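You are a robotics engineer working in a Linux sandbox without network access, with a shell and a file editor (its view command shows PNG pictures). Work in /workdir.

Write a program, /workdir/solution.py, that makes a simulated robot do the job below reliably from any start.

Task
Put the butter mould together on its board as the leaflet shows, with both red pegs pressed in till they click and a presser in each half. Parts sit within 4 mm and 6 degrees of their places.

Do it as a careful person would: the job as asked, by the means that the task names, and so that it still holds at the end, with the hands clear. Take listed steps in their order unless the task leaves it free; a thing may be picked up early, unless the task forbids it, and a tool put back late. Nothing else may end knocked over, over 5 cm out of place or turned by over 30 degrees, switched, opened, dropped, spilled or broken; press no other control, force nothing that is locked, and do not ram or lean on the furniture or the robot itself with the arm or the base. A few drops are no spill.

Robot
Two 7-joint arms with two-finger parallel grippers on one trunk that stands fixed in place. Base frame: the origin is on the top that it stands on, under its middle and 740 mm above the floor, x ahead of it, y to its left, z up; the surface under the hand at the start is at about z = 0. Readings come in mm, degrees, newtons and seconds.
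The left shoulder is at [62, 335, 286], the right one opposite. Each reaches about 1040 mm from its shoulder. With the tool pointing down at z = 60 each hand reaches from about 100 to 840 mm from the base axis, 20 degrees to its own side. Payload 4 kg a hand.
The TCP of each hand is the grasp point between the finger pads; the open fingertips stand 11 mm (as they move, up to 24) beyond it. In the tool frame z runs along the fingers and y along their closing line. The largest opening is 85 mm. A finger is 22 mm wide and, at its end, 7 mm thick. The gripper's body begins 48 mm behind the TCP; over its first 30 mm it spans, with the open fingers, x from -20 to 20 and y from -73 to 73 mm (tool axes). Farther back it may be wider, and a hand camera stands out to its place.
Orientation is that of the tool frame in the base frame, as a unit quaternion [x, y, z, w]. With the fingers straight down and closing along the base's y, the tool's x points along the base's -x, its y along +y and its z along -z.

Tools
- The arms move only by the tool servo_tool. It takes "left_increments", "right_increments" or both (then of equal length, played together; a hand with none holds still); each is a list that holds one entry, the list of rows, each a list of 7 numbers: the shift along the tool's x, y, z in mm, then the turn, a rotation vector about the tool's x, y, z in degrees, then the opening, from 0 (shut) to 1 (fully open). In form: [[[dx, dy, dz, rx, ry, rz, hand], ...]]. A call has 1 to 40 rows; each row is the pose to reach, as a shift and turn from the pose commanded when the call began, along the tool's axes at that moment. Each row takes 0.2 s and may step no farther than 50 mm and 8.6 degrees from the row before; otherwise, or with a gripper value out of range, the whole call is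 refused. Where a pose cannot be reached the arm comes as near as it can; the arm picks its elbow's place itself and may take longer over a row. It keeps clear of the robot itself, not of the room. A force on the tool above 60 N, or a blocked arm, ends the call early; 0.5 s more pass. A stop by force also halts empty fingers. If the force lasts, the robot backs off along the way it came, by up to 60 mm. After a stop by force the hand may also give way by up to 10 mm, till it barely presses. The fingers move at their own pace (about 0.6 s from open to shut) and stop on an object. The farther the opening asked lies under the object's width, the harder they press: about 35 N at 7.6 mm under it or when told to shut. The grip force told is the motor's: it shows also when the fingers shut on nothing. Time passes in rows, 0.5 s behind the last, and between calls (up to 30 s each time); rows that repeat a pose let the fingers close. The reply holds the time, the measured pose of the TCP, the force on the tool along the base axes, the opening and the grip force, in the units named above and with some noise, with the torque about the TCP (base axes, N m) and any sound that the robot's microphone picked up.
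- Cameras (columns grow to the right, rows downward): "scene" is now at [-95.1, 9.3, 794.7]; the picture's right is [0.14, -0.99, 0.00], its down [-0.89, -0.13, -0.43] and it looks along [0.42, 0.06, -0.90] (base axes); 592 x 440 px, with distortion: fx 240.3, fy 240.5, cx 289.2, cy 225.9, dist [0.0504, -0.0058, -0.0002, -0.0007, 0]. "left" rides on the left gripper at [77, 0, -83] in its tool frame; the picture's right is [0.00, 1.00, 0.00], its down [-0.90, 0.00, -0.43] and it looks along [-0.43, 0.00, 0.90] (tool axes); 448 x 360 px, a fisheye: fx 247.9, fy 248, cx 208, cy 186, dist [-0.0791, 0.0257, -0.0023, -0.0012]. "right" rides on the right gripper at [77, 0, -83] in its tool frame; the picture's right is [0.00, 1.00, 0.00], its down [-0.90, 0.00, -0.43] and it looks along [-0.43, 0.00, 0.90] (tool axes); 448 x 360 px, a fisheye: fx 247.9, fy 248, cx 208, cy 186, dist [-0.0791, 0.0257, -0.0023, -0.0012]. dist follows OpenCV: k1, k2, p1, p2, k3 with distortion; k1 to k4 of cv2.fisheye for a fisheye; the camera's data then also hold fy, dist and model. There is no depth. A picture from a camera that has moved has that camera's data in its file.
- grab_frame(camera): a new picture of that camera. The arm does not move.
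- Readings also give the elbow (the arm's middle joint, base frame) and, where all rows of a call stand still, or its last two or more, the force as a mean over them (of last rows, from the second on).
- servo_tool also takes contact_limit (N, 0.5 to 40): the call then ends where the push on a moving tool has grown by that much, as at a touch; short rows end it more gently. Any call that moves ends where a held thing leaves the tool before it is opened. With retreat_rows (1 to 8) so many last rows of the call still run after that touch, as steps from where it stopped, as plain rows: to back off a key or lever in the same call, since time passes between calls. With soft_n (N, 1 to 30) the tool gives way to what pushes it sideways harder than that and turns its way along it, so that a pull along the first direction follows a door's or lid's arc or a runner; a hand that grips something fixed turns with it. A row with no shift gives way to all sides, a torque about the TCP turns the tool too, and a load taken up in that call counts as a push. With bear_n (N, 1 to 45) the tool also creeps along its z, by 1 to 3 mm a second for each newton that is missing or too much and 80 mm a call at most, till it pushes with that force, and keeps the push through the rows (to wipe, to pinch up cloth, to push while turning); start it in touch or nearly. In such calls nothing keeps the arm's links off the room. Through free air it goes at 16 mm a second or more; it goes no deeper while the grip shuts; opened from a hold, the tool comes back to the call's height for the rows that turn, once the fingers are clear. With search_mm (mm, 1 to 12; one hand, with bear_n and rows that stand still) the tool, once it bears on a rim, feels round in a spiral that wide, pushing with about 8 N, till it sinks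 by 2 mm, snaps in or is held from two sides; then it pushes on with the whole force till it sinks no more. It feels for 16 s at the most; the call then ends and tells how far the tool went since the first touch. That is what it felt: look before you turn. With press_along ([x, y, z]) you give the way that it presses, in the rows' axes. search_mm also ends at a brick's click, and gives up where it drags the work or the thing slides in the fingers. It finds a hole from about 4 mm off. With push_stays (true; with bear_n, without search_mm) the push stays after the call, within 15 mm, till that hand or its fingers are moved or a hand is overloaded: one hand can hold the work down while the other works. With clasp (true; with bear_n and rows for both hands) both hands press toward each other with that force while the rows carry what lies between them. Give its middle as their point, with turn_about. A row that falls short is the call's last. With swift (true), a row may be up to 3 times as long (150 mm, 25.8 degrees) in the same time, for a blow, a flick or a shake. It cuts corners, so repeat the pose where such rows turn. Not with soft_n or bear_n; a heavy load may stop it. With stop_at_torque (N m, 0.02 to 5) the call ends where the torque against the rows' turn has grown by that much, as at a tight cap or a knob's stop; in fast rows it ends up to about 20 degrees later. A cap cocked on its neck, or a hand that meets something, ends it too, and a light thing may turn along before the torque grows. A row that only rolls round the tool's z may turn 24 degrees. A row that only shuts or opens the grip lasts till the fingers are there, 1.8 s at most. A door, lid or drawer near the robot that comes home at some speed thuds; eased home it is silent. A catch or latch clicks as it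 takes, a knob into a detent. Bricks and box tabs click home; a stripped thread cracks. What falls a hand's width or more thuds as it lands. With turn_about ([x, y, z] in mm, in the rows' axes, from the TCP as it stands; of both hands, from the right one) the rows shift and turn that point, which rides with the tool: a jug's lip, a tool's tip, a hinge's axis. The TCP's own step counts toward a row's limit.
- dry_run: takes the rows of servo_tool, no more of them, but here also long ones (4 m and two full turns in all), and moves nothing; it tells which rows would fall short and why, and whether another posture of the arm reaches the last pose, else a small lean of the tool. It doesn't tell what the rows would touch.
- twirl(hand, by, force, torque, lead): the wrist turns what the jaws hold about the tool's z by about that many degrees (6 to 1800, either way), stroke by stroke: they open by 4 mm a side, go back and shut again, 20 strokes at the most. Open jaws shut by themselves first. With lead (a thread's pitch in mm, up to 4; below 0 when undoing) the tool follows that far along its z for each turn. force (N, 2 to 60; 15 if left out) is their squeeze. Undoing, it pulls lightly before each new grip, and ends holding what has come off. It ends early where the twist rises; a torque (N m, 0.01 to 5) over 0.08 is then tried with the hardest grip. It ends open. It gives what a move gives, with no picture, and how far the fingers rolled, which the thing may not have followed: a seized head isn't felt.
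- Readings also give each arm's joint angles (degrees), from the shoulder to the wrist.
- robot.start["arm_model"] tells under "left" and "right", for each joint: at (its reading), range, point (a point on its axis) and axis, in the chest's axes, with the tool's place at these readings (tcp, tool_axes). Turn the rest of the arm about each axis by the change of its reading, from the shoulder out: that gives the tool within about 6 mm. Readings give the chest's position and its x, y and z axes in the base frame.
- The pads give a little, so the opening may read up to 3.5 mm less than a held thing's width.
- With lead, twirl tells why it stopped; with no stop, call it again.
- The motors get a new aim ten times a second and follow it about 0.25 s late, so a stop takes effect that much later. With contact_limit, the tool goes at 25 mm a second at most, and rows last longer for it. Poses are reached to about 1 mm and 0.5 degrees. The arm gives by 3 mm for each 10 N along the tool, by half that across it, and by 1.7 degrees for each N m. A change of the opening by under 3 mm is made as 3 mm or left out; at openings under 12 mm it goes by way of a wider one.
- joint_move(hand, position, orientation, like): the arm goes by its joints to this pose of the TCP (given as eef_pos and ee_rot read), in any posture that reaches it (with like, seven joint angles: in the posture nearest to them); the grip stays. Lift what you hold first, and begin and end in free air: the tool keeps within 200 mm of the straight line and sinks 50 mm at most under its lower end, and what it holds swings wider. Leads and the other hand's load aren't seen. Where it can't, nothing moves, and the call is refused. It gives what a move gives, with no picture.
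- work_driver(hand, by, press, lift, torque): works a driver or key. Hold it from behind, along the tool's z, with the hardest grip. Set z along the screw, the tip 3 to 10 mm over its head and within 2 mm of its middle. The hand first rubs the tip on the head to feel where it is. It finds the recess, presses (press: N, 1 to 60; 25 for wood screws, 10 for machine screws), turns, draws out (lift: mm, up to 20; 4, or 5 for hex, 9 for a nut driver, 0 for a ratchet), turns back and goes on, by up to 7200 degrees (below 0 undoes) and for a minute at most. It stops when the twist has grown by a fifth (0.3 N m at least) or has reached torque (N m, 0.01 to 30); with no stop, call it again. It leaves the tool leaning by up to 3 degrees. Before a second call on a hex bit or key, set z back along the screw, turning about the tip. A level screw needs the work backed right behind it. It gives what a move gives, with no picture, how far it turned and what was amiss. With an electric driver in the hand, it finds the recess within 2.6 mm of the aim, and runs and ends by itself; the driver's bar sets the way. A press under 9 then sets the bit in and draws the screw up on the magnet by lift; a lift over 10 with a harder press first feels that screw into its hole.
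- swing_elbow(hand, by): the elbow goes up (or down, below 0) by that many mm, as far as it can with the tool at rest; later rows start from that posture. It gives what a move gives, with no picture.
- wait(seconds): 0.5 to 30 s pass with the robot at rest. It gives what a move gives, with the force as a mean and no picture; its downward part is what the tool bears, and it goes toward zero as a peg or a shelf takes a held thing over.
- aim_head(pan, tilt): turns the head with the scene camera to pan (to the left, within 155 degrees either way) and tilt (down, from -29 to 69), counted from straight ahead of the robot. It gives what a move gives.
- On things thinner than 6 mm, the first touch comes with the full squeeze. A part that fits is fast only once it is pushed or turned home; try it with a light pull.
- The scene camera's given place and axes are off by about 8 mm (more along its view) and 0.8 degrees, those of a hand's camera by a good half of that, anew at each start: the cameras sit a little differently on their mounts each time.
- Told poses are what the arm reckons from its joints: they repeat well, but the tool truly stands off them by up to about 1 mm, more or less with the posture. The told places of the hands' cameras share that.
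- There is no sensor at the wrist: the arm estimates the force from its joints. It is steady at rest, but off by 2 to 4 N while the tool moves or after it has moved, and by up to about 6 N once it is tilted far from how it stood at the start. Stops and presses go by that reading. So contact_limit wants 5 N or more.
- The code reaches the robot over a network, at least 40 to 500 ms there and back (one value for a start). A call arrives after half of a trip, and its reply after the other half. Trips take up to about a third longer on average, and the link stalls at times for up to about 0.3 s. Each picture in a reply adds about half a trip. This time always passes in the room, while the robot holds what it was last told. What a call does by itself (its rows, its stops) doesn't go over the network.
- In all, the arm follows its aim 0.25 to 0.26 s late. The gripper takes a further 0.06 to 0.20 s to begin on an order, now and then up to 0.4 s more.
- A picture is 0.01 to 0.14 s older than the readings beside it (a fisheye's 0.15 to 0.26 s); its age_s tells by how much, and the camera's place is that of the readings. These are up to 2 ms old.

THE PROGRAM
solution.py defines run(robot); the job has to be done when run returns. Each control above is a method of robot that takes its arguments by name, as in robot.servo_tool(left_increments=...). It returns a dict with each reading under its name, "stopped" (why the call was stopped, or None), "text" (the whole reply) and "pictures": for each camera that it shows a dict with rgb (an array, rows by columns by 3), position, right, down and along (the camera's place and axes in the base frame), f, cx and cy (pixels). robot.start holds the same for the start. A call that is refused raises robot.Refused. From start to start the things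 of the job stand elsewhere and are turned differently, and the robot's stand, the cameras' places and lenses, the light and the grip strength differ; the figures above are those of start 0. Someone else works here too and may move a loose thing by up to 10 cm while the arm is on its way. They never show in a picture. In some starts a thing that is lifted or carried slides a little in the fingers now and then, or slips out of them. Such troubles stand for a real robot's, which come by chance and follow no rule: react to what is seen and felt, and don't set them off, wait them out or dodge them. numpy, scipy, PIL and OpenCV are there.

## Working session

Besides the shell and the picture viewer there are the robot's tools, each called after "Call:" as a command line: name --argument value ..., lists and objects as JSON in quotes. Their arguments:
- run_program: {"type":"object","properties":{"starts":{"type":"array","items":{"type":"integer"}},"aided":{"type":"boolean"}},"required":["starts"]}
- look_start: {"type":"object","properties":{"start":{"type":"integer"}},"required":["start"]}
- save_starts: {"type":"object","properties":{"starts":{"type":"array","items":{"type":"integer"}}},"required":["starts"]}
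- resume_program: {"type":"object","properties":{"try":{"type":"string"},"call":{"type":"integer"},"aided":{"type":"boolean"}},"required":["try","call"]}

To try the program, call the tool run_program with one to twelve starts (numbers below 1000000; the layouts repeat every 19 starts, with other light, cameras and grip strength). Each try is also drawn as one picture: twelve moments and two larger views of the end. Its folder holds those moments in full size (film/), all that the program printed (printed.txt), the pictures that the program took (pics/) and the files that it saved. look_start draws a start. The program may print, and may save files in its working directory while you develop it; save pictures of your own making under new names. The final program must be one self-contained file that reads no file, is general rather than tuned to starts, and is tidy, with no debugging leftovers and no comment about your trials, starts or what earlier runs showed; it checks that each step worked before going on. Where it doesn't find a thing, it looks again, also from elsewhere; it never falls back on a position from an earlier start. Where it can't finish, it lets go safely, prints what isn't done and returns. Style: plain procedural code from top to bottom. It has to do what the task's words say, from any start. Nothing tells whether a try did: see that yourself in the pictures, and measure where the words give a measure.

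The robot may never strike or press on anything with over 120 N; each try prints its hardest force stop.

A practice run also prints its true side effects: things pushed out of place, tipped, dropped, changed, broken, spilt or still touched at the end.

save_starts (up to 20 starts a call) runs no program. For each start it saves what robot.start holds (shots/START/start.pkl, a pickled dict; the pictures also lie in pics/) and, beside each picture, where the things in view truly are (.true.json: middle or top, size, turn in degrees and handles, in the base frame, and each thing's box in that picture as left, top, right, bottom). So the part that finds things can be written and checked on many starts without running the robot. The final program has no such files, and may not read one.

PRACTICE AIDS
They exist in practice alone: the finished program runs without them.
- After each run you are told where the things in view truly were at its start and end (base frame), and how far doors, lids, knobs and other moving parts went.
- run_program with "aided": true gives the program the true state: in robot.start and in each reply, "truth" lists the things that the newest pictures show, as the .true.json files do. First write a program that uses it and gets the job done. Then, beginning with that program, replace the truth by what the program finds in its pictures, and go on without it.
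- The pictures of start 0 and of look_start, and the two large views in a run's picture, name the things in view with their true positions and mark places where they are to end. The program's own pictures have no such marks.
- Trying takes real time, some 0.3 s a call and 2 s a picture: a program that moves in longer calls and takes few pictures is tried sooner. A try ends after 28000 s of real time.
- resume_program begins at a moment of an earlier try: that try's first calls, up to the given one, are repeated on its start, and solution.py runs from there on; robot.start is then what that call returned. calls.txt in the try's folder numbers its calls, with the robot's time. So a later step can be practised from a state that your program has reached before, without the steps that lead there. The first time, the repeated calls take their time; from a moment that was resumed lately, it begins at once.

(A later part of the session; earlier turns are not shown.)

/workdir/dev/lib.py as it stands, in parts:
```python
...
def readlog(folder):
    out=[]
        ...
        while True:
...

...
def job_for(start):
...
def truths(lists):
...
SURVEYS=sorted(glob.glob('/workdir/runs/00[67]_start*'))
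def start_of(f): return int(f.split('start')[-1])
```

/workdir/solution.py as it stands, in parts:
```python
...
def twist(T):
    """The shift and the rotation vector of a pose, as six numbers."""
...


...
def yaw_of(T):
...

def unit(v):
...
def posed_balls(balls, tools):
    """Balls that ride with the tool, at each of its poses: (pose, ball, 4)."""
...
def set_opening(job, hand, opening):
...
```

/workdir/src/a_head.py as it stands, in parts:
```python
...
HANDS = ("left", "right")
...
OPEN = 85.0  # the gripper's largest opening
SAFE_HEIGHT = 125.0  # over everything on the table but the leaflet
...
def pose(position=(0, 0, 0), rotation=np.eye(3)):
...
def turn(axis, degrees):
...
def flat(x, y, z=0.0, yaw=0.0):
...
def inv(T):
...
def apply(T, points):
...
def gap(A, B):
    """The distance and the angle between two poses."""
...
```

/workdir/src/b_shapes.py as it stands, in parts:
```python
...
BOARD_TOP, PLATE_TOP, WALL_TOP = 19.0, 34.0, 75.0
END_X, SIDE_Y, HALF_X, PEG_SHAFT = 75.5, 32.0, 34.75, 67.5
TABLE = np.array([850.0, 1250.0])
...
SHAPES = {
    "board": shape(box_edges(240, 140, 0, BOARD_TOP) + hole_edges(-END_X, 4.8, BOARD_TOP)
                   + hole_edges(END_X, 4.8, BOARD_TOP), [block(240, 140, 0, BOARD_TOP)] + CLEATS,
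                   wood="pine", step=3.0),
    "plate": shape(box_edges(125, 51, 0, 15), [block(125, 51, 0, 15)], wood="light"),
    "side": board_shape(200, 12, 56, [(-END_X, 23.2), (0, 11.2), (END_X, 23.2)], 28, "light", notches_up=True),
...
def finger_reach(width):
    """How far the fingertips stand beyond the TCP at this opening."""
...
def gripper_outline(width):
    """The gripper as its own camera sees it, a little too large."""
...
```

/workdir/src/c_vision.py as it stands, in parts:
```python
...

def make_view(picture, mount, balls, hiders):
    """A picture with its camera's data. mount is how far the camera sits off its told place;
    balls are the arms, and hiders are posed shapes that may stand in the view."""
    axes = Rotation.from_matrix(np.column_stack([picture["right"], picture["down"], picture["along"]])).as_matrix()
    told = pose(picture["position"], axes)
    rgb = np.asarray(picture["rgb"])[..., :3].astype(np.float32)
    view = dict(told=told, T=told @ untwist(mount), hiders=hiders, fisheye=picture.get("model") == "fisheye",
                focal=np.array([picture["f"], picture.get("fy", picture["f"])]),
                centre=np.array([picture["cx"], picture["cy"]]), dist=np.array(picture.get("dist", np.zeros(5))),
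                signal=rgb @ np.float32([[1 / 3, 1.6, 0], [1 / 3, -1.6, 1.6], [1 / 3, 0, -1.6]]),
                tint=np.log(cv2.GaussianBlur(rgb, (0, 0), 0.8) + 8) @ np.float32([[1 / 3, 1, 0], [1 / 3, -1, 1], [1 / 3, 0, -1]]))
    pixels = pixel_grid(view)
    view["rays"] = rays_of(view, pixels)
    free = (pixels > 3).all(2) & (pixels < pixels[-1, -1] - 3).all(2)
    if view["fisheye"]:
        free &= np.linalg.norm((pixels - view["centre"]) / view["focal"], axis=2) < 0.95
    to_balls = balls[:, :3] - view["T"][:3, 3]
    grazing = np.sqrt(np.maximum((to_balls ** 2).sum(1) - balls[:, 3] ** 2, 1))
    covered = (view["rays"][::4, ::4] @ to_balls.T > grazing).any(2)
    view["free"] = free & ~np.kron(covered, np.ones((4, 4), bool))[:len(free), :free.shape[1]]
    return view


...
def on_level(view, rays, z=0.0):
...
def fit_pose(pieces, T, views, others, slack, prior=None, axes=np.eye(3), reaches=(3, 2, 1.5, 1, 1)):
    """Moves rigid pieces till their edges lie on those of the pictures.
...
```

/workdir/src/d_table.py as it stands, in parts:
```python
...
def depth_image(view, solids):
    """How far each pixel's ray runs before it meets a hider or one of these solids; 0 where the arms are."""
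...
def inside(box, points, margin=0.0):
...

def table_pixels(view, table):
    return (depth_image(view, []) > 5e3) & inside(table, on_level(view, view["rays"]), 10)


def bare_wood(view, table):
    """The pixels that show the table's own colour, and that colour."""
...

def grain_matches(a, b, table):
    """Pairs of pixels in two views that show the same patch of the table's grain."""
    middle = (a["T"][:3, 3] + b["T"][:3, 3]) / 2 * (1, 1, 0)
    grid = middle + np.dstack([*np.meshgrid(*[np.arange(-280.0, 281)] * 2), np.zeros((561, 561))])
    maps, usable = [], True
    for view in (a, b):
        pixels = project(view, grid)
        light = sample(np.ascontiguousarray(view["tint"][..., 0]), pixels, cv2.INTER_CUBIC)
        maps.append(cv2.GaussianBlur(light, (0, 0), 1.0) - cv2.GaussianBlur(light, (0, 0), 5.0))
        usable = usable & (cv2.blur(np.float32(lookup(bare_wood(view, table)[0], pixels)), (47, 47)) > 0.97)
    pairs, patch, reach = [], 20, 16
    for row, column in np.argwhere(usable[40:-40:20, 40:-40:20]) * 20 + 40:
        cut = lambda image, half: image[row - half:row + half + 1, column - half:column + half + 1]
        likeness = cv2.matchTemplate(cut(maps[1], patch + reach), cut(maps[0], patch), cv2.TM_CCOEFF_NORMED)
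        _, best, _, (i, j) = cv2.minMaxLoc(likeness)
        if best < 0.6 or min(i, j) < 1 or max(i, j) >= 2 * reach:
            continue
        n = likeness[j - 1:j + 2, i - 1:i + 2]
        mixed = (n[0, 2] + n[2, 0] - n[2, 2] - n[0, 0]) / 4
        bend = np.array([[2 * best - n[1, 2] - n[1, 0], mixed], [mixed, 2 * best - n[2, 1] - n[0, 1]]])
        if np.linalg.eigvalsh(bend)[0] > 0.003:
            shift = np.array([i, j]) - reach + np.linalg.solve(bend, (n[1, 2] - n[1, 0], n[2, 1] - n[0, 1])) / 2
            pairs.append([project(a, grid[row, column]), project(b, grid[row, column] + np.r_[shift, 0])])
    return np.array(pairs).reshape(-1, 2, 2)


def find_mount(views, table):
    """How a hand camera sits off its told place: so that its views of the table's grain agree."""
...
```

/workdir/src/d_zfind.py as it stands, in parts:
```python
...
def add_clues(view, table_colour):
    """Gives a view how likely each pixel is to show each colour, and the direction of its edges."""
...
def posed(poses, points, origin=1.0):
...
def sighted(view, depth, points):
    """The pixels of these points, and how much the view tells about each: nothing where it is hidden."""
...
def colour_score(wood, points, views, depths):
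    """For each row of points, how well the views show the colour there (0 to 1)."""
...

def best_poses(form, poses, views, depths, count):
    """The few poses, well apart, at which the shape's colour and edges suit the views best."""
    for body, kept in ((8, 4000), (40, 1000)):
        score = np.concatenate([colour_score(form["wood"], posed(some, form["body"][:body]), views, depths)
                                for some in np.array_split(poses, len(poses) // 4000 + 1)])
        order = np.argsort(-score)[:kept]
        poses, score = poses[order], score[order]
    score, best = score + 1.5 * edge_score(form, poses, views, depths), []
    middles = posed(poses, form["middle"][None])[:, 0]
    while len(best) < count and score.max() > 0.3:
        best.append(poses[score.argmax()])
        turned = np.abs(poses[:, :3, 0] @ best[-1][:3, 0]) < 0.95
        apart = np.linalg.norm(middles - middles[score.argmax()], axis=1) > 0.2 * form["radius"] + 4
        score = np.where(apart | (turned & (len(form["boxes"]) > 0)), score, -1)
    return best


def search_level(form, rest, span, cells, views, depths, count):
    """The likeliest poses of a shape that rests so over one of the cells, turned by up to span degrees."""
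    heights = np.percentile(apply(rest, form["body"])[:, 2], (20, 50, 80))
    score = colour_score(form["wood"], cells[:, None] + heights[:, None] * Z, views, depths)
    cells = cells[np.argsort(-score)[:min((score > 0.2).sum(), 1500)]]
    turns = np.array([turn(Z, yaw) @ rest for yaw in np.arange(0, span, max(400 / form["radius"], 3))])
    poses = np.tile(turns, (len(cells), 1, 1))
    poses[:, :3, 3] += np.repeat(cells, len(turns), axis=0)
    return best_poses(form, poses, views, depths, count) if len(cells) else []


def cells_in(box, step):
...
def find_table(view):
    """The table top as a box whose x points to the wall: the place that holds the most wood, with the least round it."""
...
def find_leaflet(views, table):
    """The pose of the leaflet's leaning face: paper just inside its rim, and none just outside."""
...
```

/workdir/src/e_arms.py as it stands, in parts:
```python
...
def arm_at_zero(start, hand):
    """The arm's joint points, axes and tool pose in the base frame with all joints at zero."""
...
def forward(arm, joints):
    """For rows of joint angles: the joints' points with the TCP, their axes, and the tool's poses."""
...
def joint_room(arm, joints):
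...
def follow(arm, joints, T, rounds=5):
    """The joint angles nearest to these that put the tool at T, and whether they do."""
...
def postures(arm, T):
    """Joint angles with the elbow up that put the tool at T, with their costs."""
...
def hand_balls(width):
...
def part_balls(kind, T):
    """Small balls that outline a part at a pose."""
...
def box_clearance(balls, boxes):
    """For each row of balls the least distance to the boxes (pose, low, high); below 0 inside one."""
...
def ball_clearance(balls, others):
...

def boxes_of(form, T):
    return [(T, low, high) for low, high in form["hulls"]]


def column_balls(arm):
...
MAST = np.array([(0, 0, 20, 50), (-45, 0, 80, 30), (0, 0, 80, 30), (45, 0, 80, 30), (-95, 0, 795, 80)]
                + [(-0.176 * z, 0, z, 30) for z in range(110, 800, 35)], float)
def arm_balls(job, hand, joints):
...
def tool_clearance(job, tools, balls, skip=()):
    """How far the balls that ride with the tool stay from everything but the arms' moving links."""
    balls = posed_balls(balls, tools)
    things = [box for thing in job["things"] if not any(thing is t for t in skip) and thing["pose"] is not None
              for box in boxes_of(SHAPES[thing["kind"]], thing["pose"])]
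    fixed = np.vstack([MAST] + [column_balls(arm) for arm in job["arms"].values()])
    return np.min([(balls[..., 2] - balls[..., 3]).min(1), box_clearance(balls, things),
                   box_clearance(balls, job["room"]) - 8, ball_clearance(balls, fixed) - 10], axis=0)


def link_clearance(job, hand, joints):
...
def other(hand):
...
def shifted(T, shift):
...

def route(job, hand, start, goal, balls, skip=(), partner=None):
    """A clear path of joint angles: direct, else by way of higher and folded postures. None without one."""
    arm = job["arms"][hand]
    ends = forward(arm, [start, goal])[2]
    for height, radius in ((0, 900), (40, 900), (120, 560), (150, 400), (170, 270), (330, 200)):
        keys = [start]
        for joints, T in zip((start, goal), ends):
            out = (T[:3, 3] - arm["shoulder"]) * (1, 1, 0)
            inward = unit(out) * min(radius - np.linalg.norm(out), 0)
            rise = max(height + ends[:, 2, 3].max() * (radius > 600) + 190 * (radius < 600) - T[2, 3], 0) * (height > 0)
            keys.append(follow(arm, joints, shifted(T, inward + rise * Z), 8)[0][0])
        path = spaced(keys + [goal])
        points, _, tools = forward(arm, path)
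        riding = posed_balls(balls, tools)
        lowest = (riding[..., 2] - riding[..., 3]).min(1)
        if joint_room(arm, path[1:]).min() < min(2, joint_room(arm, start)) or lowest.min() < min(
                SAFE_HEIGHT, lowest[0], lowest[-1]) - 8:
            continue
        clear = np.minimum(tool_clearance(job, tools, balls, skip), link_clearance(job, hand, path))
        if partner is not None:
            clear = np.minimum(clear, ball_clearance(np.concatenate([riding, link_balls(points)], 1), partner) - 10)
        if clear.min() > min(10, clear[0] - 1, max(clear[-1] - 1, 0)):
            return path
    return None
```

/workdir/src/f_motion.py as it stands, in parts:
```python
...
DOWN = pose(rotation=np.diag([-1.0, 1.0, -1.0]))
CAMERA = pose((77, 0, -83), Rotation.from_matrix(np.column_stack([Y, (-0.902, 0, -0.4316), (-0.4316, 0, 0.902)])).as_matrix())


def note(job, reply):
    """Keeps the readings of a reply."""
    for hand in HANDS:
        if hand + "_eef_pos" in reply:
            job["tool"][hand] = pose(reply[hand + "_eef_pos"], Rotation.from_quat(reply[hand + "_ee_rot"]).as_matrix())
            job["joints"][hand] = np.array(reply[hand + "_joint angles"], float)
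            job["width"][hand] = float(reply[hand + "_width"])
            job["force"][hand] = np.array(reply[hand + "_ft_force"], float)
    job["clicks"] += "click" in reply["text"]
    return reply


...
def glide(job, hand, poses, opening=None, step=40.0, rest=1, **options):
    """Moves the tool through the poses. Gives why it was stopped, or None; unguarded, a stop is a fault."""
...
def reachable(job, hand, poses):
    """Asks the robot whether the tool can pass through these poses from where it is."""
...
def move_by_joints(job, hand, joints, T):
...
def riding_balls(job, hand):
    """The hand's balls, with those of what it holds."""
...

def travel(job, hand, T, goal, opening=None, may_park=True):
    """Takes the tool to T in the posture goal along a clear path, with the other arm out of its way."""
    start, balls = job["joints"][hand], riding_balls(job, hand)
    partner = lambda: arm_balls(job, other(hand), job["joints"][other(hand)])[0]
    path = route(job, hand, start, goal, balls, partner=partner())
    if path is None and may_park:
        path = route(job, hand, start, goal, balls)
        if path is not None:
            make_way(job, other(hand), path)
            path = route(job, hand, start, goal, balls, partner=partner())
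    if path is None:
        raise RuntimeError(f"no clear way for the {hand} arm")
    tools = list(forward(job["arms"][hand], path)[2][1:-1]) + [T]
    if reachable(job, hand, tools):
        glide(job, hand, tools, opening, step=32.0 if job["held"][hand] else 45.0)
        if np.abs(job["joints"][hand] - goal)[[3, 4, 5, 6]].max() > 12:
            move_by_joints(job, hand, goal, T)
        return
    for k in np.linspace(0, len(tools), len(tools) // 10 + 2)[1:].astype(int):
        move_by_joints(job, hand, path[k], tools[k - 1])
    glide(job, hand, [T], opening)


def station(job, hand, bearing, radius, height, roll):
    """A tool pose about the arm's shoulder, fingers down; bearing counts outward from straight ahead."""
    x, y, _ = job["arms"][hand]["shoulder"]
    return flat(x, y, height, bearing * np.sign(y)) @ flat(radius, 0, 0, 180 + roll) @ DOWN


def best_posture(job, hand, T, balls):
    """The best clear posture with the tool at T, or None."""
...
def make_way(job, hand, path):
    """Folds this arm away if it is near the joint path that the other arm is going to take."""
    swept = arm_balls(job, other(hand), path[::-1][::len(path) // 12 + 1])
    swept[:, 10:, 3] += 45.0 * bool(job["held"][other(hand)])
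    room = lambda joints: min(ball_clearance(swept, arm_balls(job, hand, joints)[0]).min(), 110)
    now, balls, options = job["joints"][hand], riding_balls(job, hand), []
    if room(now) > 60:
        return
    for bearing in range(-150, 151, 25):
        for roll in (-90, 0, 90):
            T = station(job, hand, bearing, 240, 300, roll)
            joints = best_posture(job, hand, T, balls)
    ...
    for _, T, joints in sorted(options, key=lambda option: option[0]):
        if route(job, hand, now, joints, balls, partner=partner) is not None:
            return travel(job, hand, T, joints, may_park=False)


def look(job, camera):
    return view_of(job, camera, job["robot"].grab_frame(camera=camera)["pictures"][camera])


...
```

```bash
cd /workdir && python3 - <<'E'
s=open('src/c_vision.py').read()
a=s.index("def make_view"); b=s.index('    rgb = np.asarray(picture["rgb"])')
s=s[:a]+'''def told_pose(picture):
    axes = np.column_stack([picture["right"], picture["down"], picture["along"]])
    return pose(picture["position"], Rotation.from_matrix(axes).as_matrix())


def make_view(picture, told, mount, balls, hiders):
    """A picture with its camera's data. mount is how far the camera sits off its told pose;
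    balls are the arms, and hiders are posed shapes that may stand in the view."""
'''+s[b:]
open('src/c_vision.py','w').write(s)

s=open('src/d_table.py').read()
a=s.index("def table_pixels"); b=s.index("def grain_matches")
s=s[:a]+'''def bare_wood(view, table, usual=None):
    """The pixels that show the table's own colour, and that colour; it is near the usual one if that is known."""
    pixels = (depth_image(view, []) > 5e3) & inside(table, on_level(view, view["rays"]), 10)
    near = lambda colour: pixels & (np.abs(view["tint"] - colour) < (0.6, 0.06, 0.07)).all(2)
    sure = pixels if usual is None else near(usual)
    if sure.sum() > 2000:
        usual = np.median(view["tint"][sure], axis=0)
    elif usual is None:
        usual = np.median(view["tint"][view["free"]], axis=0)
    return near(usual), usual


'''+s[b:]
open('src/d_table.py','w').write(s)

s=open('src/f_motion.py').read()
s=s[:s.index("CAMERA = pose")]+s[s.index("\n\ndef note"):]
a=s.index("def travel"); b=s.index("def station")
s=s[:a]+'''def travel(job, hand, T, goal, opening=None, beyond=(), may_park=True):
    """Takes the tool to T in the posture goal along a clear path. The other arm first makes way,
    also for the postures that come beyond."""
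    start, balls = job["joints"][hand], riding_balls(job, hand)
    path = route(job, hand, start, goal, balls)
    if path is not None and may_park:
        make_way(job, other(hand), np.vstack([path, *beyond]))
    path = route(job, hand, start, goal, balls, arm_balls(job, other(hand), job["joints"][other(hand)])[0])
    if path is None:
        raise RuntimeError(f"no clear way for the {hand} arm")
    tools = list(forward(job["arms"][hand], path)[2][1:-1]) + [T]
    if reachable(job, hand, tools):
        glide(job, hand, tools, opening, step=32.0 if job["held"][hand] else 45.0)
        if np.abs(job["joints"][hand] - goal)[3:].max() > 12:
            move_by_joints(job, hand, goal, T)
        return
    for k in np.linspace(0, len(tools), len(tools) // 10 + 2)[1:].astype(int):
        move_by_joints(job, hand, path[k], tools[k - 1])
    glide(job, hand, [T], opening)


'''+s[b:]
s=s.replace("route(job, hand, now, joints, balls, partner=partner)","route(job, hand, now, joints, balls, partner)")
s=s[:s.index("def look(job")]
s=s.rstrip()+"\n"
open('src/f_motion.py','w').write(s)
s=open('src/e_arms.py').read()
s=s.replace("def route(job, hand, start, goal, balls, skip=(), partner=None):","def route(job, hand, start, goal, balls, partner=None):").replace("tool_clearance(job, tools, balls, skip), link_clearance(job, hand, path)","tool_clearance(job, tools, balls), link_clearance(job, hand, path)")
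s=s.replace('''    things = [box for thing in job["things"] if not any(thing is t for t in skip) and thing["pose"] is not None
              for box in boxes_of(SHAPES[thing["kind"]], thing["pose"])]
''','''    things = [(T, low, high) for form, T in solids(job, skip) for low, high in form["hulls"]]
''')
s=s.replace('''def boxes_of(form, T):
    return [(T, low, high) for low, high in form["hulls"]]
''','''def solids(job, skip=()):
    """The shapes and poses of the known things that stand on the table or in the mould."""
    return [(SHAPES[thing["kind"]], thing["pose"]) for thing in job["things"] if not any(thing is t for t in skip)]
''')
open('src/e_arms.py','w').write(s)
E
cat > src/g_survey.py <<'E'


# ---------------------------------------------------------------- keeping track of the things
# A thing is a dict with its kind and pose; one that sits in the mould also has its place on the board.

COUNTS = {"board": 1, "plate": 1, "side": 2, "end": 2, "divider": 1, "peg": 2, "presser": 2,
          "rack": 1, "block": 1, "crock": 2}
PARTS = ("board", "plate", "side", "end", "divider", "peg", "presser")
RACKED = {"side": 8.0, "divider": 8.0, "peg": 6.0}  # how high their feet stand in the rack and the peg block
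CONFIRMED = {"peg": 0.5, "crock": 0.3, "rack": 0.55, "presser": 0.73}
STANDING = np.array([20, 20, 1.5, 0.7, 0.7, 20])


def view_of(job, camera, picture):
    balls, hiders = [MAST[MAST[:, 2] < 700]], []
    for hand in HANDS:
        links = arm_balls(job, hand, job["joints"][hand])[0]
        balls += [column_balls(job["arms"][hand]), links[:10] if hand == camera else links + (0, 0, 0, 8)]
    told = told_pose(picture)
    if camera in HANDS:
        told = job["tool"][camera] @ job["camera"][camera]
        hiders.append((gripper_outline(job["width"][camera]), job["tool"][camera]))
    return make_view(picture, told, job["mount"].get(camera, np.zeros(6)), np.vstack(balls), hiders)


def look(job, hand):
    view = view_of(job, hand, job["robot"].grab_frame(camera=hand)["pictures"][hand])
    return add_clues(view, bare_wood(view, job["table"], job["wood"].get(hand))[1])


def find_room(job):
    """Finds the table, the wall behind it and the leaflet before anything moves."""
    robot, pictures = job["robot"], job["robot"].start["pictures"]
    for pan, tilt in ((0, 62), (25, 55), (-25, 55), (None, None)):
        views = {camera: view_of(job, camera, picture) for camera, picture in pictures.items()}
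        table = job["table"] = find_table(views["scene"])
        leaflet, quality = find_leaflet([add_clues(view, bare_wood(view, table)[1]) for view in views.values()], table)
        if quality > 0.3:
            break
        if pan is None:
            raise RuntimeError("the leaflet wasn't found, so it isn't safe to move")
        robot.aim_head(pan=pan, tilt=tilt)
        pictures = {camera: robot.grab_frame(camera=camera)["pictures"][camera] for camera in HANDS + ("scene",)}
    back, side = TABLE / 2
    job["room"] = [(leaflet, (-215, -4, 0), (215, 170, 300)), (table[0], (back - 30, -3000, -500), (2000, 3000, 2000)),
                   (table[0], (back - 130, side, -500), (2000, 3000, 2000)),
                   (table[0], (back - 130, -3000, -500), (2000, -side, 2000))]


def new_job(robot):
    job = dict(robot=robot, arms={hand: arm_at_zero(robot.start, hand) for hand in HANDS}, tool={}, joints={}, width={},
               force={}, clicks=0, things=[], opening=dict.fromkeys(HANDS, OPEN), held=dict.fromkeys(HANDS),
               mount={}, wood={})
    note(job, robot.start)
    job["aim"] = dict(job["tool"])
    job["camera"] = {hand: inv(job["tool"][hand]) @ told_pose(robot.start["pictures"][hand]) for hand in HANDS}
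    return job


def of_kind(job, kind):
    return [thing for thing in job["things"] if thing["kind"] == kind]


def forget(job, thing):
    job["things"] = [t for t in job["things"] if t is not thing]


def missing(job, kind):
    held = [thing for thing in job["held"].values() if thing and thing["kind"] == kind]
    return COUNTS[kind] - len(of_kind(job, kind)) - len(held)


def alone(kind):
    return [(SHAPES[kind], np.eye(4))]


def overlaps(form, T, others):
    """Whether a good part of the shape at T lies within one of the other solids, or of one of them in it."""
    share = lambda a, A, b, B: (box_clearance(np.pad(apply(A, a["body"]), ((0, 0), (0, 1)))[:, None],
                                              [(B, low, high) for low, high in b["hulls"]]) < 0).mean()
    return any(max(share(form, T, *solid), share(*solid, form, T)) > 0.2 for solid in others
               if {form["wood"], solid[0]["wood"]} != {"red", "brown"})


def judge(kind, pieces, T, views, others, depths, slack=STANDING):
    """Fits pieces near T. Gives their pose, and by how much it passes for a thing of that kind (below 0: not)."""
    form = SHAPES[kind]
    T, quality = fit_pose(pieces, T, views, others, slack, reaches=(4, 2.5, 1.5, 1, 1))
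    colour = colour_score(form["wood"], posed(T[None], form["body"]), views, depths)[0]
    if colour < 0.35 or overlaps(form, T, others):
        return T, -1.0
    return T, quality - CONFIRMED.get(kind, 0.66)


def likely_poses(kind, cells, views, depths, count):
    span = 1 if kind in ("peg", "crock") else 180
    return [T for z in {RACKED.get(kind, 0.0), RACKED.get(kind, 0.0) * (kind == "peg")}
            for T in search_level(SHAPES[kind], flat(0, 0, z), span, cells, views, depths, count)]


def find_missing(job, views, kinds):
    """Adds the things that the views show and that aren't known yet, the surest first."""
    cells = cells_in(job["table"], 5.0)
    for _ in range(3):
        known, found = solids(job), []
        depths = [depth_image(view, known) for view in views]
        for kind in [kind for kind in kinds if missing(job, kind)]:
            found += [(kind, *judge(kind, alone(kind), T, views, known, depths))
                      for T in likely_poses(kind, cells, views, depths, 3 + missing(job, kind))]
        for kind, T, margin in sorted(found, key=lambda candidate: -candidate[2]):
            if margin > 0 and missing(job, kind) and not overlaps(SHAPES[kind], T, solids(job)):
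                job["things"].append(dict(kind=kind, pose=T))
        if len(job["things"]) == len(known):
            return


def visit_station(job, hands, cells, interest):
    """Takes pictures from over the spot where most is to be seen. Gives the hand, and the views."""
    spots = [(hand, bearing, radius) for hand in hands for bearing in range(-120, 121, 15) for radius in (270, 380, 490)]
    gain = lambda spot: interest @ np.exp(-(np.linalg.norm(cells - station(job, *spot, 0, 0)[:3, 3], axis=1) / 300) ** 4)
    for hand, bearing, radius in sorted(spots, key=gain, reverse=True):
        stops = [(radius, 280, -90), (radius + 50, 175, 0), (radius, 280, 90)][::1 if hand not in job["mount"] else 2]
        tools = [station(job, hand, bearing, *stop) for stop in stops]
        balls, now = riding_balls(job, hand), job["joints"][hand]
        goals = [best_posture(job, hand, T, balls) for T in tools]
        if any(goal is None for goal in goals):
            continue
        order = 1 if abs(goals[0][6] - now[6]) < abs(goals[-1][6] - now[6]) else -1
        if route(job, hand, now, goals[::order][0], balls) is not None:
            views = []
            for T, goal in list(zip(tools, goals))[::order]:
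                travel(job, hand, T, goal, OPEN)
                views.append(look(job, hand))
            return hand, views
    raise RuntimeError("there is no clear place to look from")


def survey(job, near=None):
    """Looks from one spot after another till all the parts are known, beginning near a point if one is given."""
    cells = cells_in(job["table"], 40.0)
    focus = apply(job["table"][0], (-50, 0, 0)) if near is None else near
    interest = 0.1 + np.exp(-(np.linalg.norm((cells - focus)[:, :2], axis=1) / (600 if near is None else 200)) ** 2)
    views = {hand: [] for hand in HANDS}
    for _ in range(9):
        free = [hand for hand in HANDS if not job["held"][hand]]
        hand, new = visit_station(job, [hand for hand in free if hand not in job["mount"]] or free, cells, interest)
        views[hand] += new
        for view in new:
            interest = interest * (1 - 0.5 * np.minimum(sighted(view, depth_image(view, []), cells)[1], 1.4))
        if hand not in job["mount"]:
            mount, agreeing = find_mount(views[hand], job["table"])
            if agreeing > 60:
                job["mount"][hand] = mount
                job["wood"][hand] = np.median([bare_wood(view, job["table"])[1] for view in views[hand]], axis=0)
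        if len(job["mount"]) == len(HANDS):
            recent = views["left"][-6:] + views["right"][-6:]
            find_missing(job, recent, PARTS + ("block", "crock"))
            if not any(missing(job, kind) for kind in PARTS):
                return find_missing(job, recent, ("rack",))
    raise RuntimeError("not found: " + ", ".join(kind for kind in PARTS if missing(job, kind)))


def group_of(job, thing):
    """A thing with those that go where it goes, and their shapes and poses in its frame."""
    riders = [t for t in job["things"] if "place" in t] if thing["kind"] == "board" else []
    return [thing] + riders, alone(thing["kind"]) + [(SHAPES[t["kind"]], t["place"]) for t in riders]


def relocate(job, thing, view, slack=STANDING):
    """Fits a thing anew where it was, or else nearby. False if the view doesn't show it."""
    (group, pieces), kind, old = group_of(job, thing), thing["kind"], thing["pose"]
    others = solids(job, group)
    depths = [depth_image(view, others)]
    T, margin = judge(kind, pieces, old, [view], others, depths, slack)
    if margin < 0:
        cells = cells_in((flat(*old[:2, 3]), (-130, -130), (130, 130)), 4.0)
        fits = [judge(kind, pieces, T, [view], others, depths, slack) for T in likely_poses(kind, cells, [view], depths, 4)]
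        T, margin = max(fits + [(T, margin)], key=lambda fit: fit[1])
    if margin < 0:
        return False
    thing["pose"] = min((T @ S for S in symmetries(kind)), key=lambda T: gap(T, old)[1])
    for rider in group[1:]:
        rider["pose"] = thing["pose"] @ rider["place"]
    return True


def symmetries(kind):
    return [turn(Z, angle) for angle in range(0, 360, 30 if kind == "peg" else 180)]
E
cat > src/h_plan.py <<'E'


# ---------------------------------------------------------------- choosing the grip

# The width between the fingers, the lowest that their tips go, where along the part they may be,
# and the directions in which they may close (0 is across the part).
GRIPS = {"plate": (51.0, 2.5, (0,), (0, 180)), "side": (12.0, 26.0, (-18, 18), (0, 180)),
         "end": (22.0, 29.0, (0,), (0, 180)), "divider": (10.0, 17.0, (0,), (0, 180)),
         "peg": (18.0, 70.5, (0,), range(0, 360, 30)), "presser": (24.0, 47.0, (0,), range(0, 360, 45))}
SPARE = 16.0  # how much wider than a part the fingers open


def grips(kind, tilt):
    """The tool's poses in the part's frame when it leans by this much about its closing line."""
    width, tips, places, spins = GRIPS[kind]
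    height = tips + 12 * np.cos(np.radians(tilt)) + 11 * np.sin(np.radians(tilt))
    return [pose((x, 0, height)) @ turn(Z, spin) @ DOWN @ turn(Y, lean) @ pose((0, 0, 12 - finger_reach(width)))
            for x in places for spin in spins for lean in {tilt, -tilt}]


def access(job, hand, kind, T, grip, skip=()):
    """How the hand comes straight down to hold a part that is at T: a dict with the cost, the pose
    over it and the postures there and at the part. None if it can't."""
    arm, tool, width = job["arms"][hand], T @ grip, GRIPS[kind][0]
    joints, cost = postures(arm, tool)
    if not len(joints):
        return None
    load = part_balls(kind, inv(grip))
    rise = SAFE_HEIGHT + 5 - apply(T, SHAPES[kind]["points"])[:, 2].min()
    tools = np.array([shifted(tool, height * Z) for height in (0, 10, 25, 50, 80, rise)])
    clear = tool_clearance(job, tools, np.vstack([hand_balls(width), hand_balls(width + SPARE)]), skip)
    if clear.min() < 1.5 or min(clear[-1], tool_clearance(job, tools[-1], load, skip)[0]) < 4:
        return None
    above, reached = follow(arm, joints, tools[-1], 8)
    room = np.minimum(link_clearance(job, hand, joints), link_clearance(job, hand, above))
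    cost = cost + 2 * np.maximum(12 - joint_room(arm, above), 0) + np.maximum(40 - np.minimum(joints, above)[:, 3], 0)
    cost = np.where(reached & (room > 10) & (joint_room(arm, above) > 3), cost + 2 * max(9 - clear.min(), 0), np.inf)
    best = cost.argmin()
    return dict(cost=cost[best], over=tools[-1], above=above[best], below=joints[best]) if cost[best] < np.inf else None


def best_access(job, hand, kind, targets, grip, skip=()):
    """The target that is easiest to come to with this grip, and the access to it; or None."""
    options = [(T, access(job, hand, kind, T, grip, skip)) for T in targets]
    now = job["joints"][hand][6] if job["held"][hand] else 0.0
    return min([option for option in options if option[1]], default=None,
               key=lambda option: option[1]["cost"] + 0.02 * abs(option[1]["above"][6] - now))


def direct_plan(job, thing, source, targets):
    """The best hand and grip that take a thing from the source to one of the targets, as a dict; or None."""
    kind, best = thing["kind"], None
    for tilt in (0, 14, 27, 38):
        if best and best["cost"] < 0.7 * tilt + 4:
            break
        for hand in HANDS:
            for grip in grips(kind, tilt):
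                pick = access(job, hand, kind, source, grip, [thing])
                if pick and not (best and best["cost"] < 0.7 * tilt + pick["cost"] + 1):
                    put = best_access(job, hand, kind, targets, grip, [thing])
                    cost = 0.7 * tilt + pick["cost"] + put[1]["cost"] if put else np.inf
                    if cost < (best["cost"] if best else np.inf):
                        best = dict(cost=cost, hand=hand, grip=grip, pick=pick)
    return best


def free_spots(job, thing):
    """Upright poses for a thing on clear parts of the table, those nearest to the middle first."""
    cells = cells_in(job["table"], 30.0)
    balls = np.column_stack([cells + 10 * Z, np.full(len(cells), SHAPES[thing["kind"]]["radius"] + 15)])[:, None]
    boxes = job["room"] + [(T, form["low"], form["high"]) for form, T in solids(job, [thing])]
    fixed = np.vstack([MAST] + [column_balls(arm) for arm in job["arms"].values()])
    cells = cells[(box_clearance(balls, boxes) > 0) & (ball_clearance(balls, fixed) > 20) & inside(job["table"], cells, 130)]
    cells = cells[np.argsort(np.linalg.norm(cells - (300, 0, 0), axis=1))]
    return [[flat(*cell, yaw) @ S for S in symmetries(thing["kind"])] for cell in cells[:60:3] for yaw in (0, 90)]


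def plan_for(job, thing, targets):
    """A plan that brings a thing to a target, or else to a spot on the table from which it can be brought there."""
    plan = direct_plan(job, thing, thing["pose"], targets)
    for spot in free_spots(job, thing) if plan is None and thing["kind"] != "peg" else []:
        plan = direct_plan(job, thing, thing["pose"], spot)
        if plan and direct_plan(job, thing, spot[0], targets):
            return dict(plan, spot=spot)
        plan = None
    return plan


STEPS = [("plate", [flat(0, 0, BOARD_TOP)]),
         ("side", [flat(0, y, BOARD_TOP) for y in (-SIDE_Y, SIDE_Y)]),
         ("end", [flat(x, 0, BOARD_TOP, 90) for x in (-END_X, END_X)]),
         ("divider", [flat(0, 0, PLATE_TOP, 90)]),
         ("peg", [flat(x, 0, WALL_TOP - PEG_SHAFT) for x in (-END_X, END_X)]),
         ("presser", [flat(x, 0, PLATE_TOP) for x in (-HALF_X, HALF_X)])]
E
cat >> dev/lib.py <<'E'
def truth_job(s):
    job=job_for(s); find_room(job)
    ls=[json.load(open(f))['things'] for f in glob.glob(f'/workdir/shots/{s%19}/pics/*.true.json')]
    for f in SURVEYS:
        if start_of(f)%19==s%19: ls+=[e['truth'] for e in readlog(f)]
    for k,T in truths(ls):
        if k!='leaflet': job['things'].append(dict(kind='crock' if k=='jar' else k,pose=T))
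    return job
E
cat > dev/t12.py <<'E'
exec(open('/workdir/dev/lib.py').read())
for s in range(int(sys.argv[1]),int(sys.argv[2])):
    job=truth_job(s); B=of_kind(job,'board')[0]['pose']; t=time.time(); out=[]
    for kind,places in STEPS:
        for place in places:
            loose=[x for x in of_kind(job,kind) if 'place' not in x]
            if not loose: out.append(kind+'?'); job['things'].append(dict(kind=kind,pose=B@place,place=place)); continue
            th=loose[0]; p=plan_for(job,th,[B@place@S for S in symmetries(kind)])
            if p is None: out.append(kind+' NONE')
            else: out.append(f"{kind[:3]}{p['hand'][0].upper()}{np.degrees(np.arccos(-p['grip'][2,2])):.0f}/{p['cost']:.0f}{'RELAY' if 'spot' in p else ''}")
            th.update(pose=B@place,place=place)
    print(s,round(time.time()-t),' '.join(out),flush=True)
E
python3 dev/t12.py 0 10 & python3 dev/t12.py 10 19; wait
```

```text
10 6 plaR0/26 sidR0/0 sidR0/0 endL27/35 endL14/14 divR14/22 pegL27/30 pegL14/21 preR14/21 preR0/3
0 9 plaR0/26 sidR0/0 sidR0/0 endL0/2 endL38/73 divR0/8 pegL14/21 pegR14/21 preL0/5 preR0/3
11 10 plaL14/34 sidR0/0 sidR0/0 endL14/12 endL38/49 divR0/8 pegL0/12 pegR14/24 preL0/8 preR0/3
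1 15 plaL14/35 sidL14/24 sidL14/11 endL0/0 endL27/33 divR14/23 pegL0/12 pegL27/29 preL38/44 preL14/16
12 10 plaR0/26 sidR0/0 sidR0/0 endR14/11 endL0/4 divR0/16 pegR14/24 pegR14/21 preR0/3 preL0/11
2 11 plaR0/26 sidL0/9 sidL0/2 endL27/30 endL0/0 divL14/18 pegR27/30 pegR14/21 preR0/4 preR0/3
13 7 plaR0/26 sidR14/13 sidR0/7 endR0/0 endR14/15 divR27/28 pegR14/21 peg? preR0/3 preL0/3
14 7 plaR0/26 sidL0/10 sidL0/1 endR14/21 endL14/29 divL14/11 pegR27/30 pegR14/21 preR0/9 preL0/3
3 11 plaR0/26 sidL27/26 sidR0/8 endR0/7 endL14/12 divL14/24 pegR14/21 pegR0/13 preR0/3 preL27/21
4 9 plaR0/26 sidL14/11 sidL0/12 endR0/0 endL0/11 divL14/25 pegR0/19 pegR0/12 preR0/3 preR0/3
15 13 plaL27/46 sidR0/0 sidR0/0 endL14/24 end? divL27/21 pegR14/21 pegR0/12 preR27/29 preR0/6
5 15 plate NONE sidL14/10 sidL0/5 endL0/0 endR0/0 divR27/40 pegR0/13 pegR0/12 preR0/3 preR0/3
16 12 plaR0/26 sidR0/11 sidR0/0 endL38/49 endL14/15 divR14/25 pegR14/21 pegR0/20 preR14/26 preR0/3
6 6 plaR0/26 sidR14/18 sidR0/5 endL27/24 endL14/12 divL14/28 pegR38/45 pegL27/30 preR0/17 preR0/3
17 8 plaR0/26 sidL0/8 sidR0/14 endL14/18 endL27/26 divL14/18 pegL14/25 pegL14/28 preR0/3 preR14/13
7 10 plaL0/26 sidL0/3 sidL0/0 endR0/0 endR14/10 divL14/18 pegR14/21 pegR14/21 preR0/3 preR0/3
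18 12 plaR0/26 sidL14/14 sidL0/13 endR14/16 endL14/11 divL14/21 pegR14/28 pegR14/21 preR0/3 preR0/3
8 9 plaR0/26 sidL0/0 sidL0/2 endL0/0 endL0/12 divL14/17 pegR14/21 pegR0/12 preR0/3 preR0/3
9 20 plaR14/34 sidR0/1 sidR0/0 endL14/12 endL14/21 divR0/8 pegL14/21 pegL14/21 preR14/16 preR0/3
```

```bash
cd /workdir && python3 - <<'E'
s=open('src/g_survey.py').read()
s=s.replace('''    T, quality = fit_pose(pieces, T, views, others, slack, reaches=(4, 2.5, 1.5, 1, 1))''','''    slack = slack * (1, 1, 1, 1, 1, kind not in ROUND)
    T, quality = fit_pose(pieces, T, views, others, slack, reaches=(4, 2.5, 1.5, 1, 1))''')
s=s.replace('span = 1 if kind in ("peg", "crock") else 180','span = 1 if kind in ROUND else 180').replace('RACKED = {','ROUND = ("peg", "crock")\nRACKED = {')
open('src/g_survey.py','w').write(s)
E
cat > src/i_work.py <<'E'


# ---------------------------------------------------------------- taking a part and setting it in

ENTRY = {"plate": 9.0, "side": 15.0, "end": 56.0, "divider": 41.0, "peg": PEG_SHAFT, "presser": 41.0}  # how deep it goes
IN_VIEW = np.array([20, 20, 3, 1, 1, 20])


def feel_to(job, hand, T, step=15.0, limit=8.0):
    """Moves till the tool touches something. Gives how far it stays over T."""
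    stopped = glide(job, hand, [T], step=step, contact_limit=limit)
    return job["tool"][hand][2, 3] - T[2, 3] if stopped else 0.0


def holding(job, hand):
    return -5.0 < job["width"][hand] - GRIPS[job["held"][hand]["kind"]][0] < 3.0


def look_at_load(job, hand):
    """Takes a picture, and measures in it how the part sits in the fingers."""
    if not holding(job, hand):
        raise RuntimeError("the part is no longer in the fingers")
    thing, view, tool, others = job["held"][hand], look(job, hand), job["tool"][hand], solids(job)
    kind, T = thing["kind"], tool @ thing["in_hand"]
    along = unit(np.cross(tool[:3, 1], T[:3, 2]))
    frame = pose(tool[:3, 3], np.column_stack([along, tool[:3, 1], np.cross(along, tool[:3, 1])]))
    slack = np.array([8, 1, 8, 1, 8, {"presser": 15, "peg": 0}.get(kind, 1)])
    fit = lambda T: fit_pose(alone(kind), T, [view], others, slack, axes=frame[:3, :3], reaches=(4, 2.5, 1.5, 1, 1))
    fits = [fit(T)]
    if fits[0][1] < 0.7:
        slides = [frame @ pose((x, 0, z)) @ turn(Y, angle) @ inv(frame) @ T for x in range(-14, 15, 2)
                  for z in range(-16, 9, 2) for angle in range(-24, 25, 3)]
        fits += [fit(T) for T in best_poses(SHAPES[kind], np.array(slides), [view], [depth_image(view, others)], 4, 3.0)]
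    T, quality = max(fits, key=lambda fit: fit[1])
    if quality < 0.45:
        raise RuntimeError("the part isn't seen in the fingers")
    thing["in_hand"] = inv(tool) @ T
    view["hiders"].append((SHAPES[kind], T))
    return view


def take(job, thing, plan):
    """Grips a thing as planned and lifts it."""
    hand, grip, way, kind = plan["hand"], plan["grip"], plan["pick"], thing["kind"]
    width, tips = GRIPS[kind][:2]
    planned = thing["pose"]
    travel(job, hand, way["over"], way["above"], width + SPARE, [way["below"]])
    for height in (SHAPES[kind]["high"][2] - tips + 15, 0.0):
        if not relocate(job, thing, look(job, hand)):
            forget(job, thing)
            raise RuntimeError(f"the {kind} isn't where it was")
        if max(np.divide(gap(planned, thing["pose"]), (7, 5))) > 1:
            raise RuntimeError(f"the {kind} has been moved")
        tool = shifted(thing["pose"] @ grip, height * Z)
        feel_to(job, hand, shifted(tool, (job["aim"][hand][2, 3] - tool[2, 3] - 6) * Z))
        if feel_to(job, hand, tool) > 3:
            raise RuntimeError(f"the fingers met something on their way to the {kind}")
    set_opening(job, hand, 0.0)
    forget(job, thing)
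    job["held"][hand] = dict(kind=kind, in_hand=inv(grip), near=thing["pose"])
    look_at_load(job, hand)
    lift(job, hand)


def lift(job, hand):
    """Raises the hand straight up till all that it carries is over the things on the table."""
    balls = posed_balls(riding_balls(job, hand), job["aim"][hand])[0]
    rise = SAFE_HEIGHT + 3 - (balls[:, 2] - balls[:, 3]).min()
    if rise > 3:
        glide(job, hand, [shifted(job["aim"][hand], rise * share * Z) for share in (0.1, 0.25, 1)], step=max(rise / 5, 5))


def carry(job, hand, wanted):
    """The tool's pose that puts the held part at the wanted pose."""
    return wanted @ inv(job["tool"][hand] @ job["held"][hand]["in_hand"]) @ job["aim"][hand]


def let_go(job, hand, T):
    """Opens the fingers a little and rises; the part stays at T."""
    thing = dict(kind=job["held"][hand]["kind"], pose=T)
    set_opening(job, hand, GRIPS[thing["kind"]][0] + 12)
    job["held"][hand] = None
    job["things"].append(thing)
    lift(job, hand)
    return thing


def come_over(job, hand, targets):
    """Carries the held part over the target that is easiest to come to, and gives that one; None if there is none."""
    thing = job["held"][hand]
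    option = best_access(job, hand, thing["kind"], targets, inv(thing["in_hand"]))
    if option is None:
        return None
    target, way = option
    travel(job, hand, way["over"], way["above"], beyond=[way["below"]])
    return target


def line_up(job, hand, place):
    """Brings the held part to just over the way into its place. Gives its seat on the board, None if out of reach."""
    board, kind = of_kind(job, "board")[0], job["held"][hand]["kind"]
    for _ in range(4):
        planned = board["pose"]
        target = come_over(job, hand, [planned @ place @ S for S in symmetries(kind)])
        if target is None:
            return None
        seat = inv(planned) @ target
        for height in (22.0, 8.0, 6.0, 6.0, 6.0):
            if not relocate(job, board, look_at_load(job, hand), IN_VIEW):
                raise RuntimeError("the board isn't where it was")
            if max(np.divide(gap(planned, board["pose"]), (8, 5))) > 1:
                break
            wanted = shifted(board["pose"] @ seat, (ENTRY[kind] + height) * Z)
            off = twist(inv(wanted) @ job["tool"][hand] @ job["held"][hand]["in_hand"])
            if height < 8 and np.hypot(*off[:2]) < 1.5 and np.linalg.norm(off[3:]) < 1.5:
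                return seat
            if feel_to(job, hand, carry(job, hand, wanted)) > 3:
                break
        lift(job, hand)
    raise RuntimeError(f"the {kind} can't be lined up with its place")


def press_down(job, hand, force):
    """Bears straight down with this force for a moment."""
    down = (job["aim"][hand][:3, :3].T @ -Z).tolist()
    glide(job, hand, [job["aim"][hand]], rest=9, bear_n=force, press_along=down)
    job["aim"][hand] = job["tool"][hand]


def set_in(job, hand, seat):
    """Lowers the lined-up part into its seat. Gives how far it stays over it."""
    board, thing = of_kind(job, "board")[0], job["held"][hand]
    target = board["pose"] @ seat
    home = carry(job, hand, target)
    over = lambda: (job["tool"][hand] @ thing["in_hand"])[2, 3] - target[2, 3]
    glide(job, hand, [shifted(home, (over() - 3) * Z), shifted(home, -4 * Z)], step=3.0, contact_limit=7.0)
    if thing["kind"] == "peg" and over() < 14:
        press_down(job, hand, 30)
        press_down(job, hand, 45)
    elif over() > 1.5:
        glide(job, hand, [shifted(job["aim"][hand], -(over() + 4) * Z)], step=2.0, contact_limit=12.0)
    return over()


def check_seat(job, thing, seat, view):
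    """Looks whether a part sits in its seat; then it belongs to the mould."""
    board, others = of_kind(job, "board")[0], solids(job, [thing])
    if not relocate(job, board, view, IN_VIEW):
        return False
    T, quality = fit_pose(alone(thing["kind"]), board["pose"] @ seat, [view], others,
                          np.array([3, 3, 3, 2, 2, 3 * (thing["kind"] != "peg")]), reaches=(4, 2.5, 1.5, 1, 1))
    distance, angle = gap(T, board["pose"] @ seat)
    thing["pose"] = T
    if quality > 0.45 and distance < 2.5 and angle < 3.5:
        thing.update(place=seat, pose=board["pose"] @ seat)
    return "place" in thing


def fill(job, kind, place):
    """One attempt to bring a part of this kind into its place."""
    if any(missing(job, part) for part in PARTS):
        survey(job)
    board = of_kind(job, "board")[0]
    targets = [board["pose"] @ place @ S for S in symmetries(kind)]
    plans = [(plan_for(job, thing, targets), thing) for thing in of_kind(job, kind) if "place" not in thing]
    plans = [option for option in plans if option[0]]
    if not plans:
        raise RuntimeError(f"no hand can bring the {kind} to its place")
    plan, thing = min(plans, key=lambda option: option[0]["cost"])
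    hand = plan["hand"]
    take(job, thing, plan)
    for _ in range(3):
        seat = line_up(job, hand, place)
        if seat is None:
            raise RuntimeError("out of reach")
        if set_in(job, hand, seat) < 3:
            break
        lift(job, hand)
    else:
        raise RuntimeError(f"the {kind} doesn't go in")
    thing = let_go(job, hand, board["pose"] @ seat)
    if not check_seat(job, thing, seat, look(job, hand)):
        raise RuntimeError(f"the {kind} isn't seen in its seat")


def recover(job):
    """After a mishap: empty hands open, and both go up."""
    for hand in HANDS:
        job["aim"][hand] = job["tool"][hand]
        if job["held"][hand] and not holding(job, hand):
            job["held"][hand] = None
        lift(job, hand)
E
cat > src/z_run.py <<'E'


def run(robot):
    job = new_job(robot)
    find_room(job)
    survey(job)
    for kind, places in STEPS:
        for place in places:
            for attempt in range(3):
                try:
                    fill(job, kind, place)
                    break
                except (RuntimeError, robot.Refused) as trouble:
                    print(f"{kind}: {trouble}")
                    if any(job["held"].values()) or "seat" in str(trouble):
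                        look(job, "left"), look(job, "right")
                        return
                    recover(job)
E
python3 - <<'E'
s=open('/workdir/src/d_zfind.py').read()
s=s.replace("def best_poses(form, poses, views, depths, count):","def best_poses(form, poses, views, depths, count, spacing):").replace("> 0.2 * form[\"radius\"] + 4\n","> spacing\n").replace("best_poses(form, poses, views, depths, count) if","best_poses(form, poses, views, depths, count, 0.2 * form[\"radius\"] + 4) if")
open('/workdir/src/d_zfind.py','w').write(s)
E
cat > dev/dbg.py <<'E'


# ---- development hooks
import pickle, time, traceback, re
np.set_printoptions(precision=1, suppress=True, linewidth=200)
_N = [0, 0]
def _say(*a):
    with open("trace.txt", "a") as f:
        print(f"[{_N[1]}]", *a, file=f)
def _state(job):
    cp = lambda t: t and {k: (v.copy() if hasattr(v, "copy") else v) for k, v in t.items()}
    return dict(things=[cp(t) for t in job["things"]], held={h: cp(t) for h, t in job["held"].items()},
                **{k: (dict(job[k]) if isinstance(job[k], dict) else job[k]) for k in ("tool", "joints", "width", "mount", "wood", "camera", "opening", "aim", "table", "room", "clicks", "arms", "force") if k in job})
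class _Spy:
    def __init__(self, robot): self._r = robot; self.start = robot.start; self.Refused = robot.Refused; self.job = None
    def __getattr__(self, name):
        def call(**kw):
            reply = getattr(self._r, name)(**kw); _N[1] += 1
            if name == "grab_frame":
                c = kw["camera"]; st = [f.name for f in traceback.extract_stack()][-5:-1]
                with open("log.pkl", "ab") as f:
                    pickle.dump(dict(camera=c, picture=reply["pictures"][c], state=_state(self.job), truth=reply.get("truth"), stack=st, call=_N[1]), f)
                _say(f"pic {_N[0]} {c} {'/'.join(st[-3:])}"); _N[0] += 1
            elif name != "dry_run":
                extra = {k: v for k, v in kw.items() if "incre" not in k and k not in ("position", "orientation", "like", "press_along")}
                h = "left" if "left_increments" in kw or kw.get("hand") == "left" else "right"
                snd = [l for l in reply["text"].split("\n") if re.search("sound|click|thud|hear", l)]
                if reply["stopped"] or snd or "bear_n" in kw or name != "servo_tool":
                    _say(name, h, extra, "STOP:", reply["stopped"], "pos", np.array(reply[h + "_eef_pos"]), "F", np.array(reply[h + "_ft_force"]), "w", round(reply[h + "_width"], 1), snd)
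                if snd and not getattr(self.job, "shown", 0) and _N[1] < 0: _say(reply["text"])
            elif "short" in reply["text"]: _say("dry:", reply["text"][:200])
            return reply
        return call
def _wrap(name, show):
    inner = globals()[name]
    def outer(*a, **k):
        t = time.time(); r = inner(*a, **k); _say(name, show(r, *a, **k), f"({time.time() - t:.1f}s)"); return r
    globals()[name] = outer
_new_job = new_job
def new_job(robot):
    spy = _Spy(robot); spy.job = _new_job(spy); return spy.job
_Q = []
_fit = fit_pose
def fit_pose(*a, **k):
    r = _fit(*a, **k); _Q.append(round(float(r[1]), 2)); return r
def _qs():
    q = list(_Q); _Q.clear(); return q[-6:]
_xy = lambda T: np.r_[T[:3, 3], yaw_of(T), np.degrees(np.arccos(np.clip(T[2, 2], -1, 1)))]
_wrap("find_mount", lambda r, *a: r)
_wrap("survey", lambda r, job, *a, **k: (_qs() and "") or " ".join(f"{t['kind']}{_xy(t['pose']).round()}" for t in job["things"]))
_wrap("relocate", lambda r, job, thing, *a, **k: f"{thing['kind']} {r} {_xy(thing['pose'])} q{_qs()}")
_wrap("look_at_load", lambda r, job, hand: f"w{job['width'][hand]:.1f} {twist(inv(job['held'][hand]['in_hand']) @ inv(DOWN))} q{_qs()}")
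_wrap("plan_for", lambda r, job, thing, *a: r and f"{thing['kind']} {r['hand']} tilt {np.degrees(np.arccos(min(1, -r['grip'][2, 2]))):.0f} cost {r['cost']:.0f} {[k for k in r if k not in ('hand', 'grip', 'cost', 'pick')]}")
_wrap("set_in", lambda r, *a: f"over {r:.1f}")
_wrap("check_seat", lambda r, job, thing, seat, *a: f"{thing['kind']} {r} q{_qs()} {twist(inv(of_kind(job, 'board')[0]['pose'] @ seat) @ _LAST[0])}")
_LAST = [None]
_fit2 = fit_pose
def fit_pose(*a, **k):
    r = _fit2(*a, **k); _LAST[0] = r[0]; return r
_carry = carry
def carry(job, hand, wanted):
    _say("   off", twist(inv(wanted) @ job["tool"][hand] @ job["held"][hand]["in_hand"])); return _carry(job, hand, wanted)
_print = print
def print(*a, **k):
    if "file" not in k: _say("PRINT", *a)
    _print(*a, **k)
E
cat > dev/build.sh <<'E'
cd /workdir && cat src/[a-z]*_*.py dev/dbg.py > solution.py && python3 -c "import solution" && rm -rf __pycache__ && wc -l solution.py
E
sh dev/build.sh
```

```text
1511 solution.py
```

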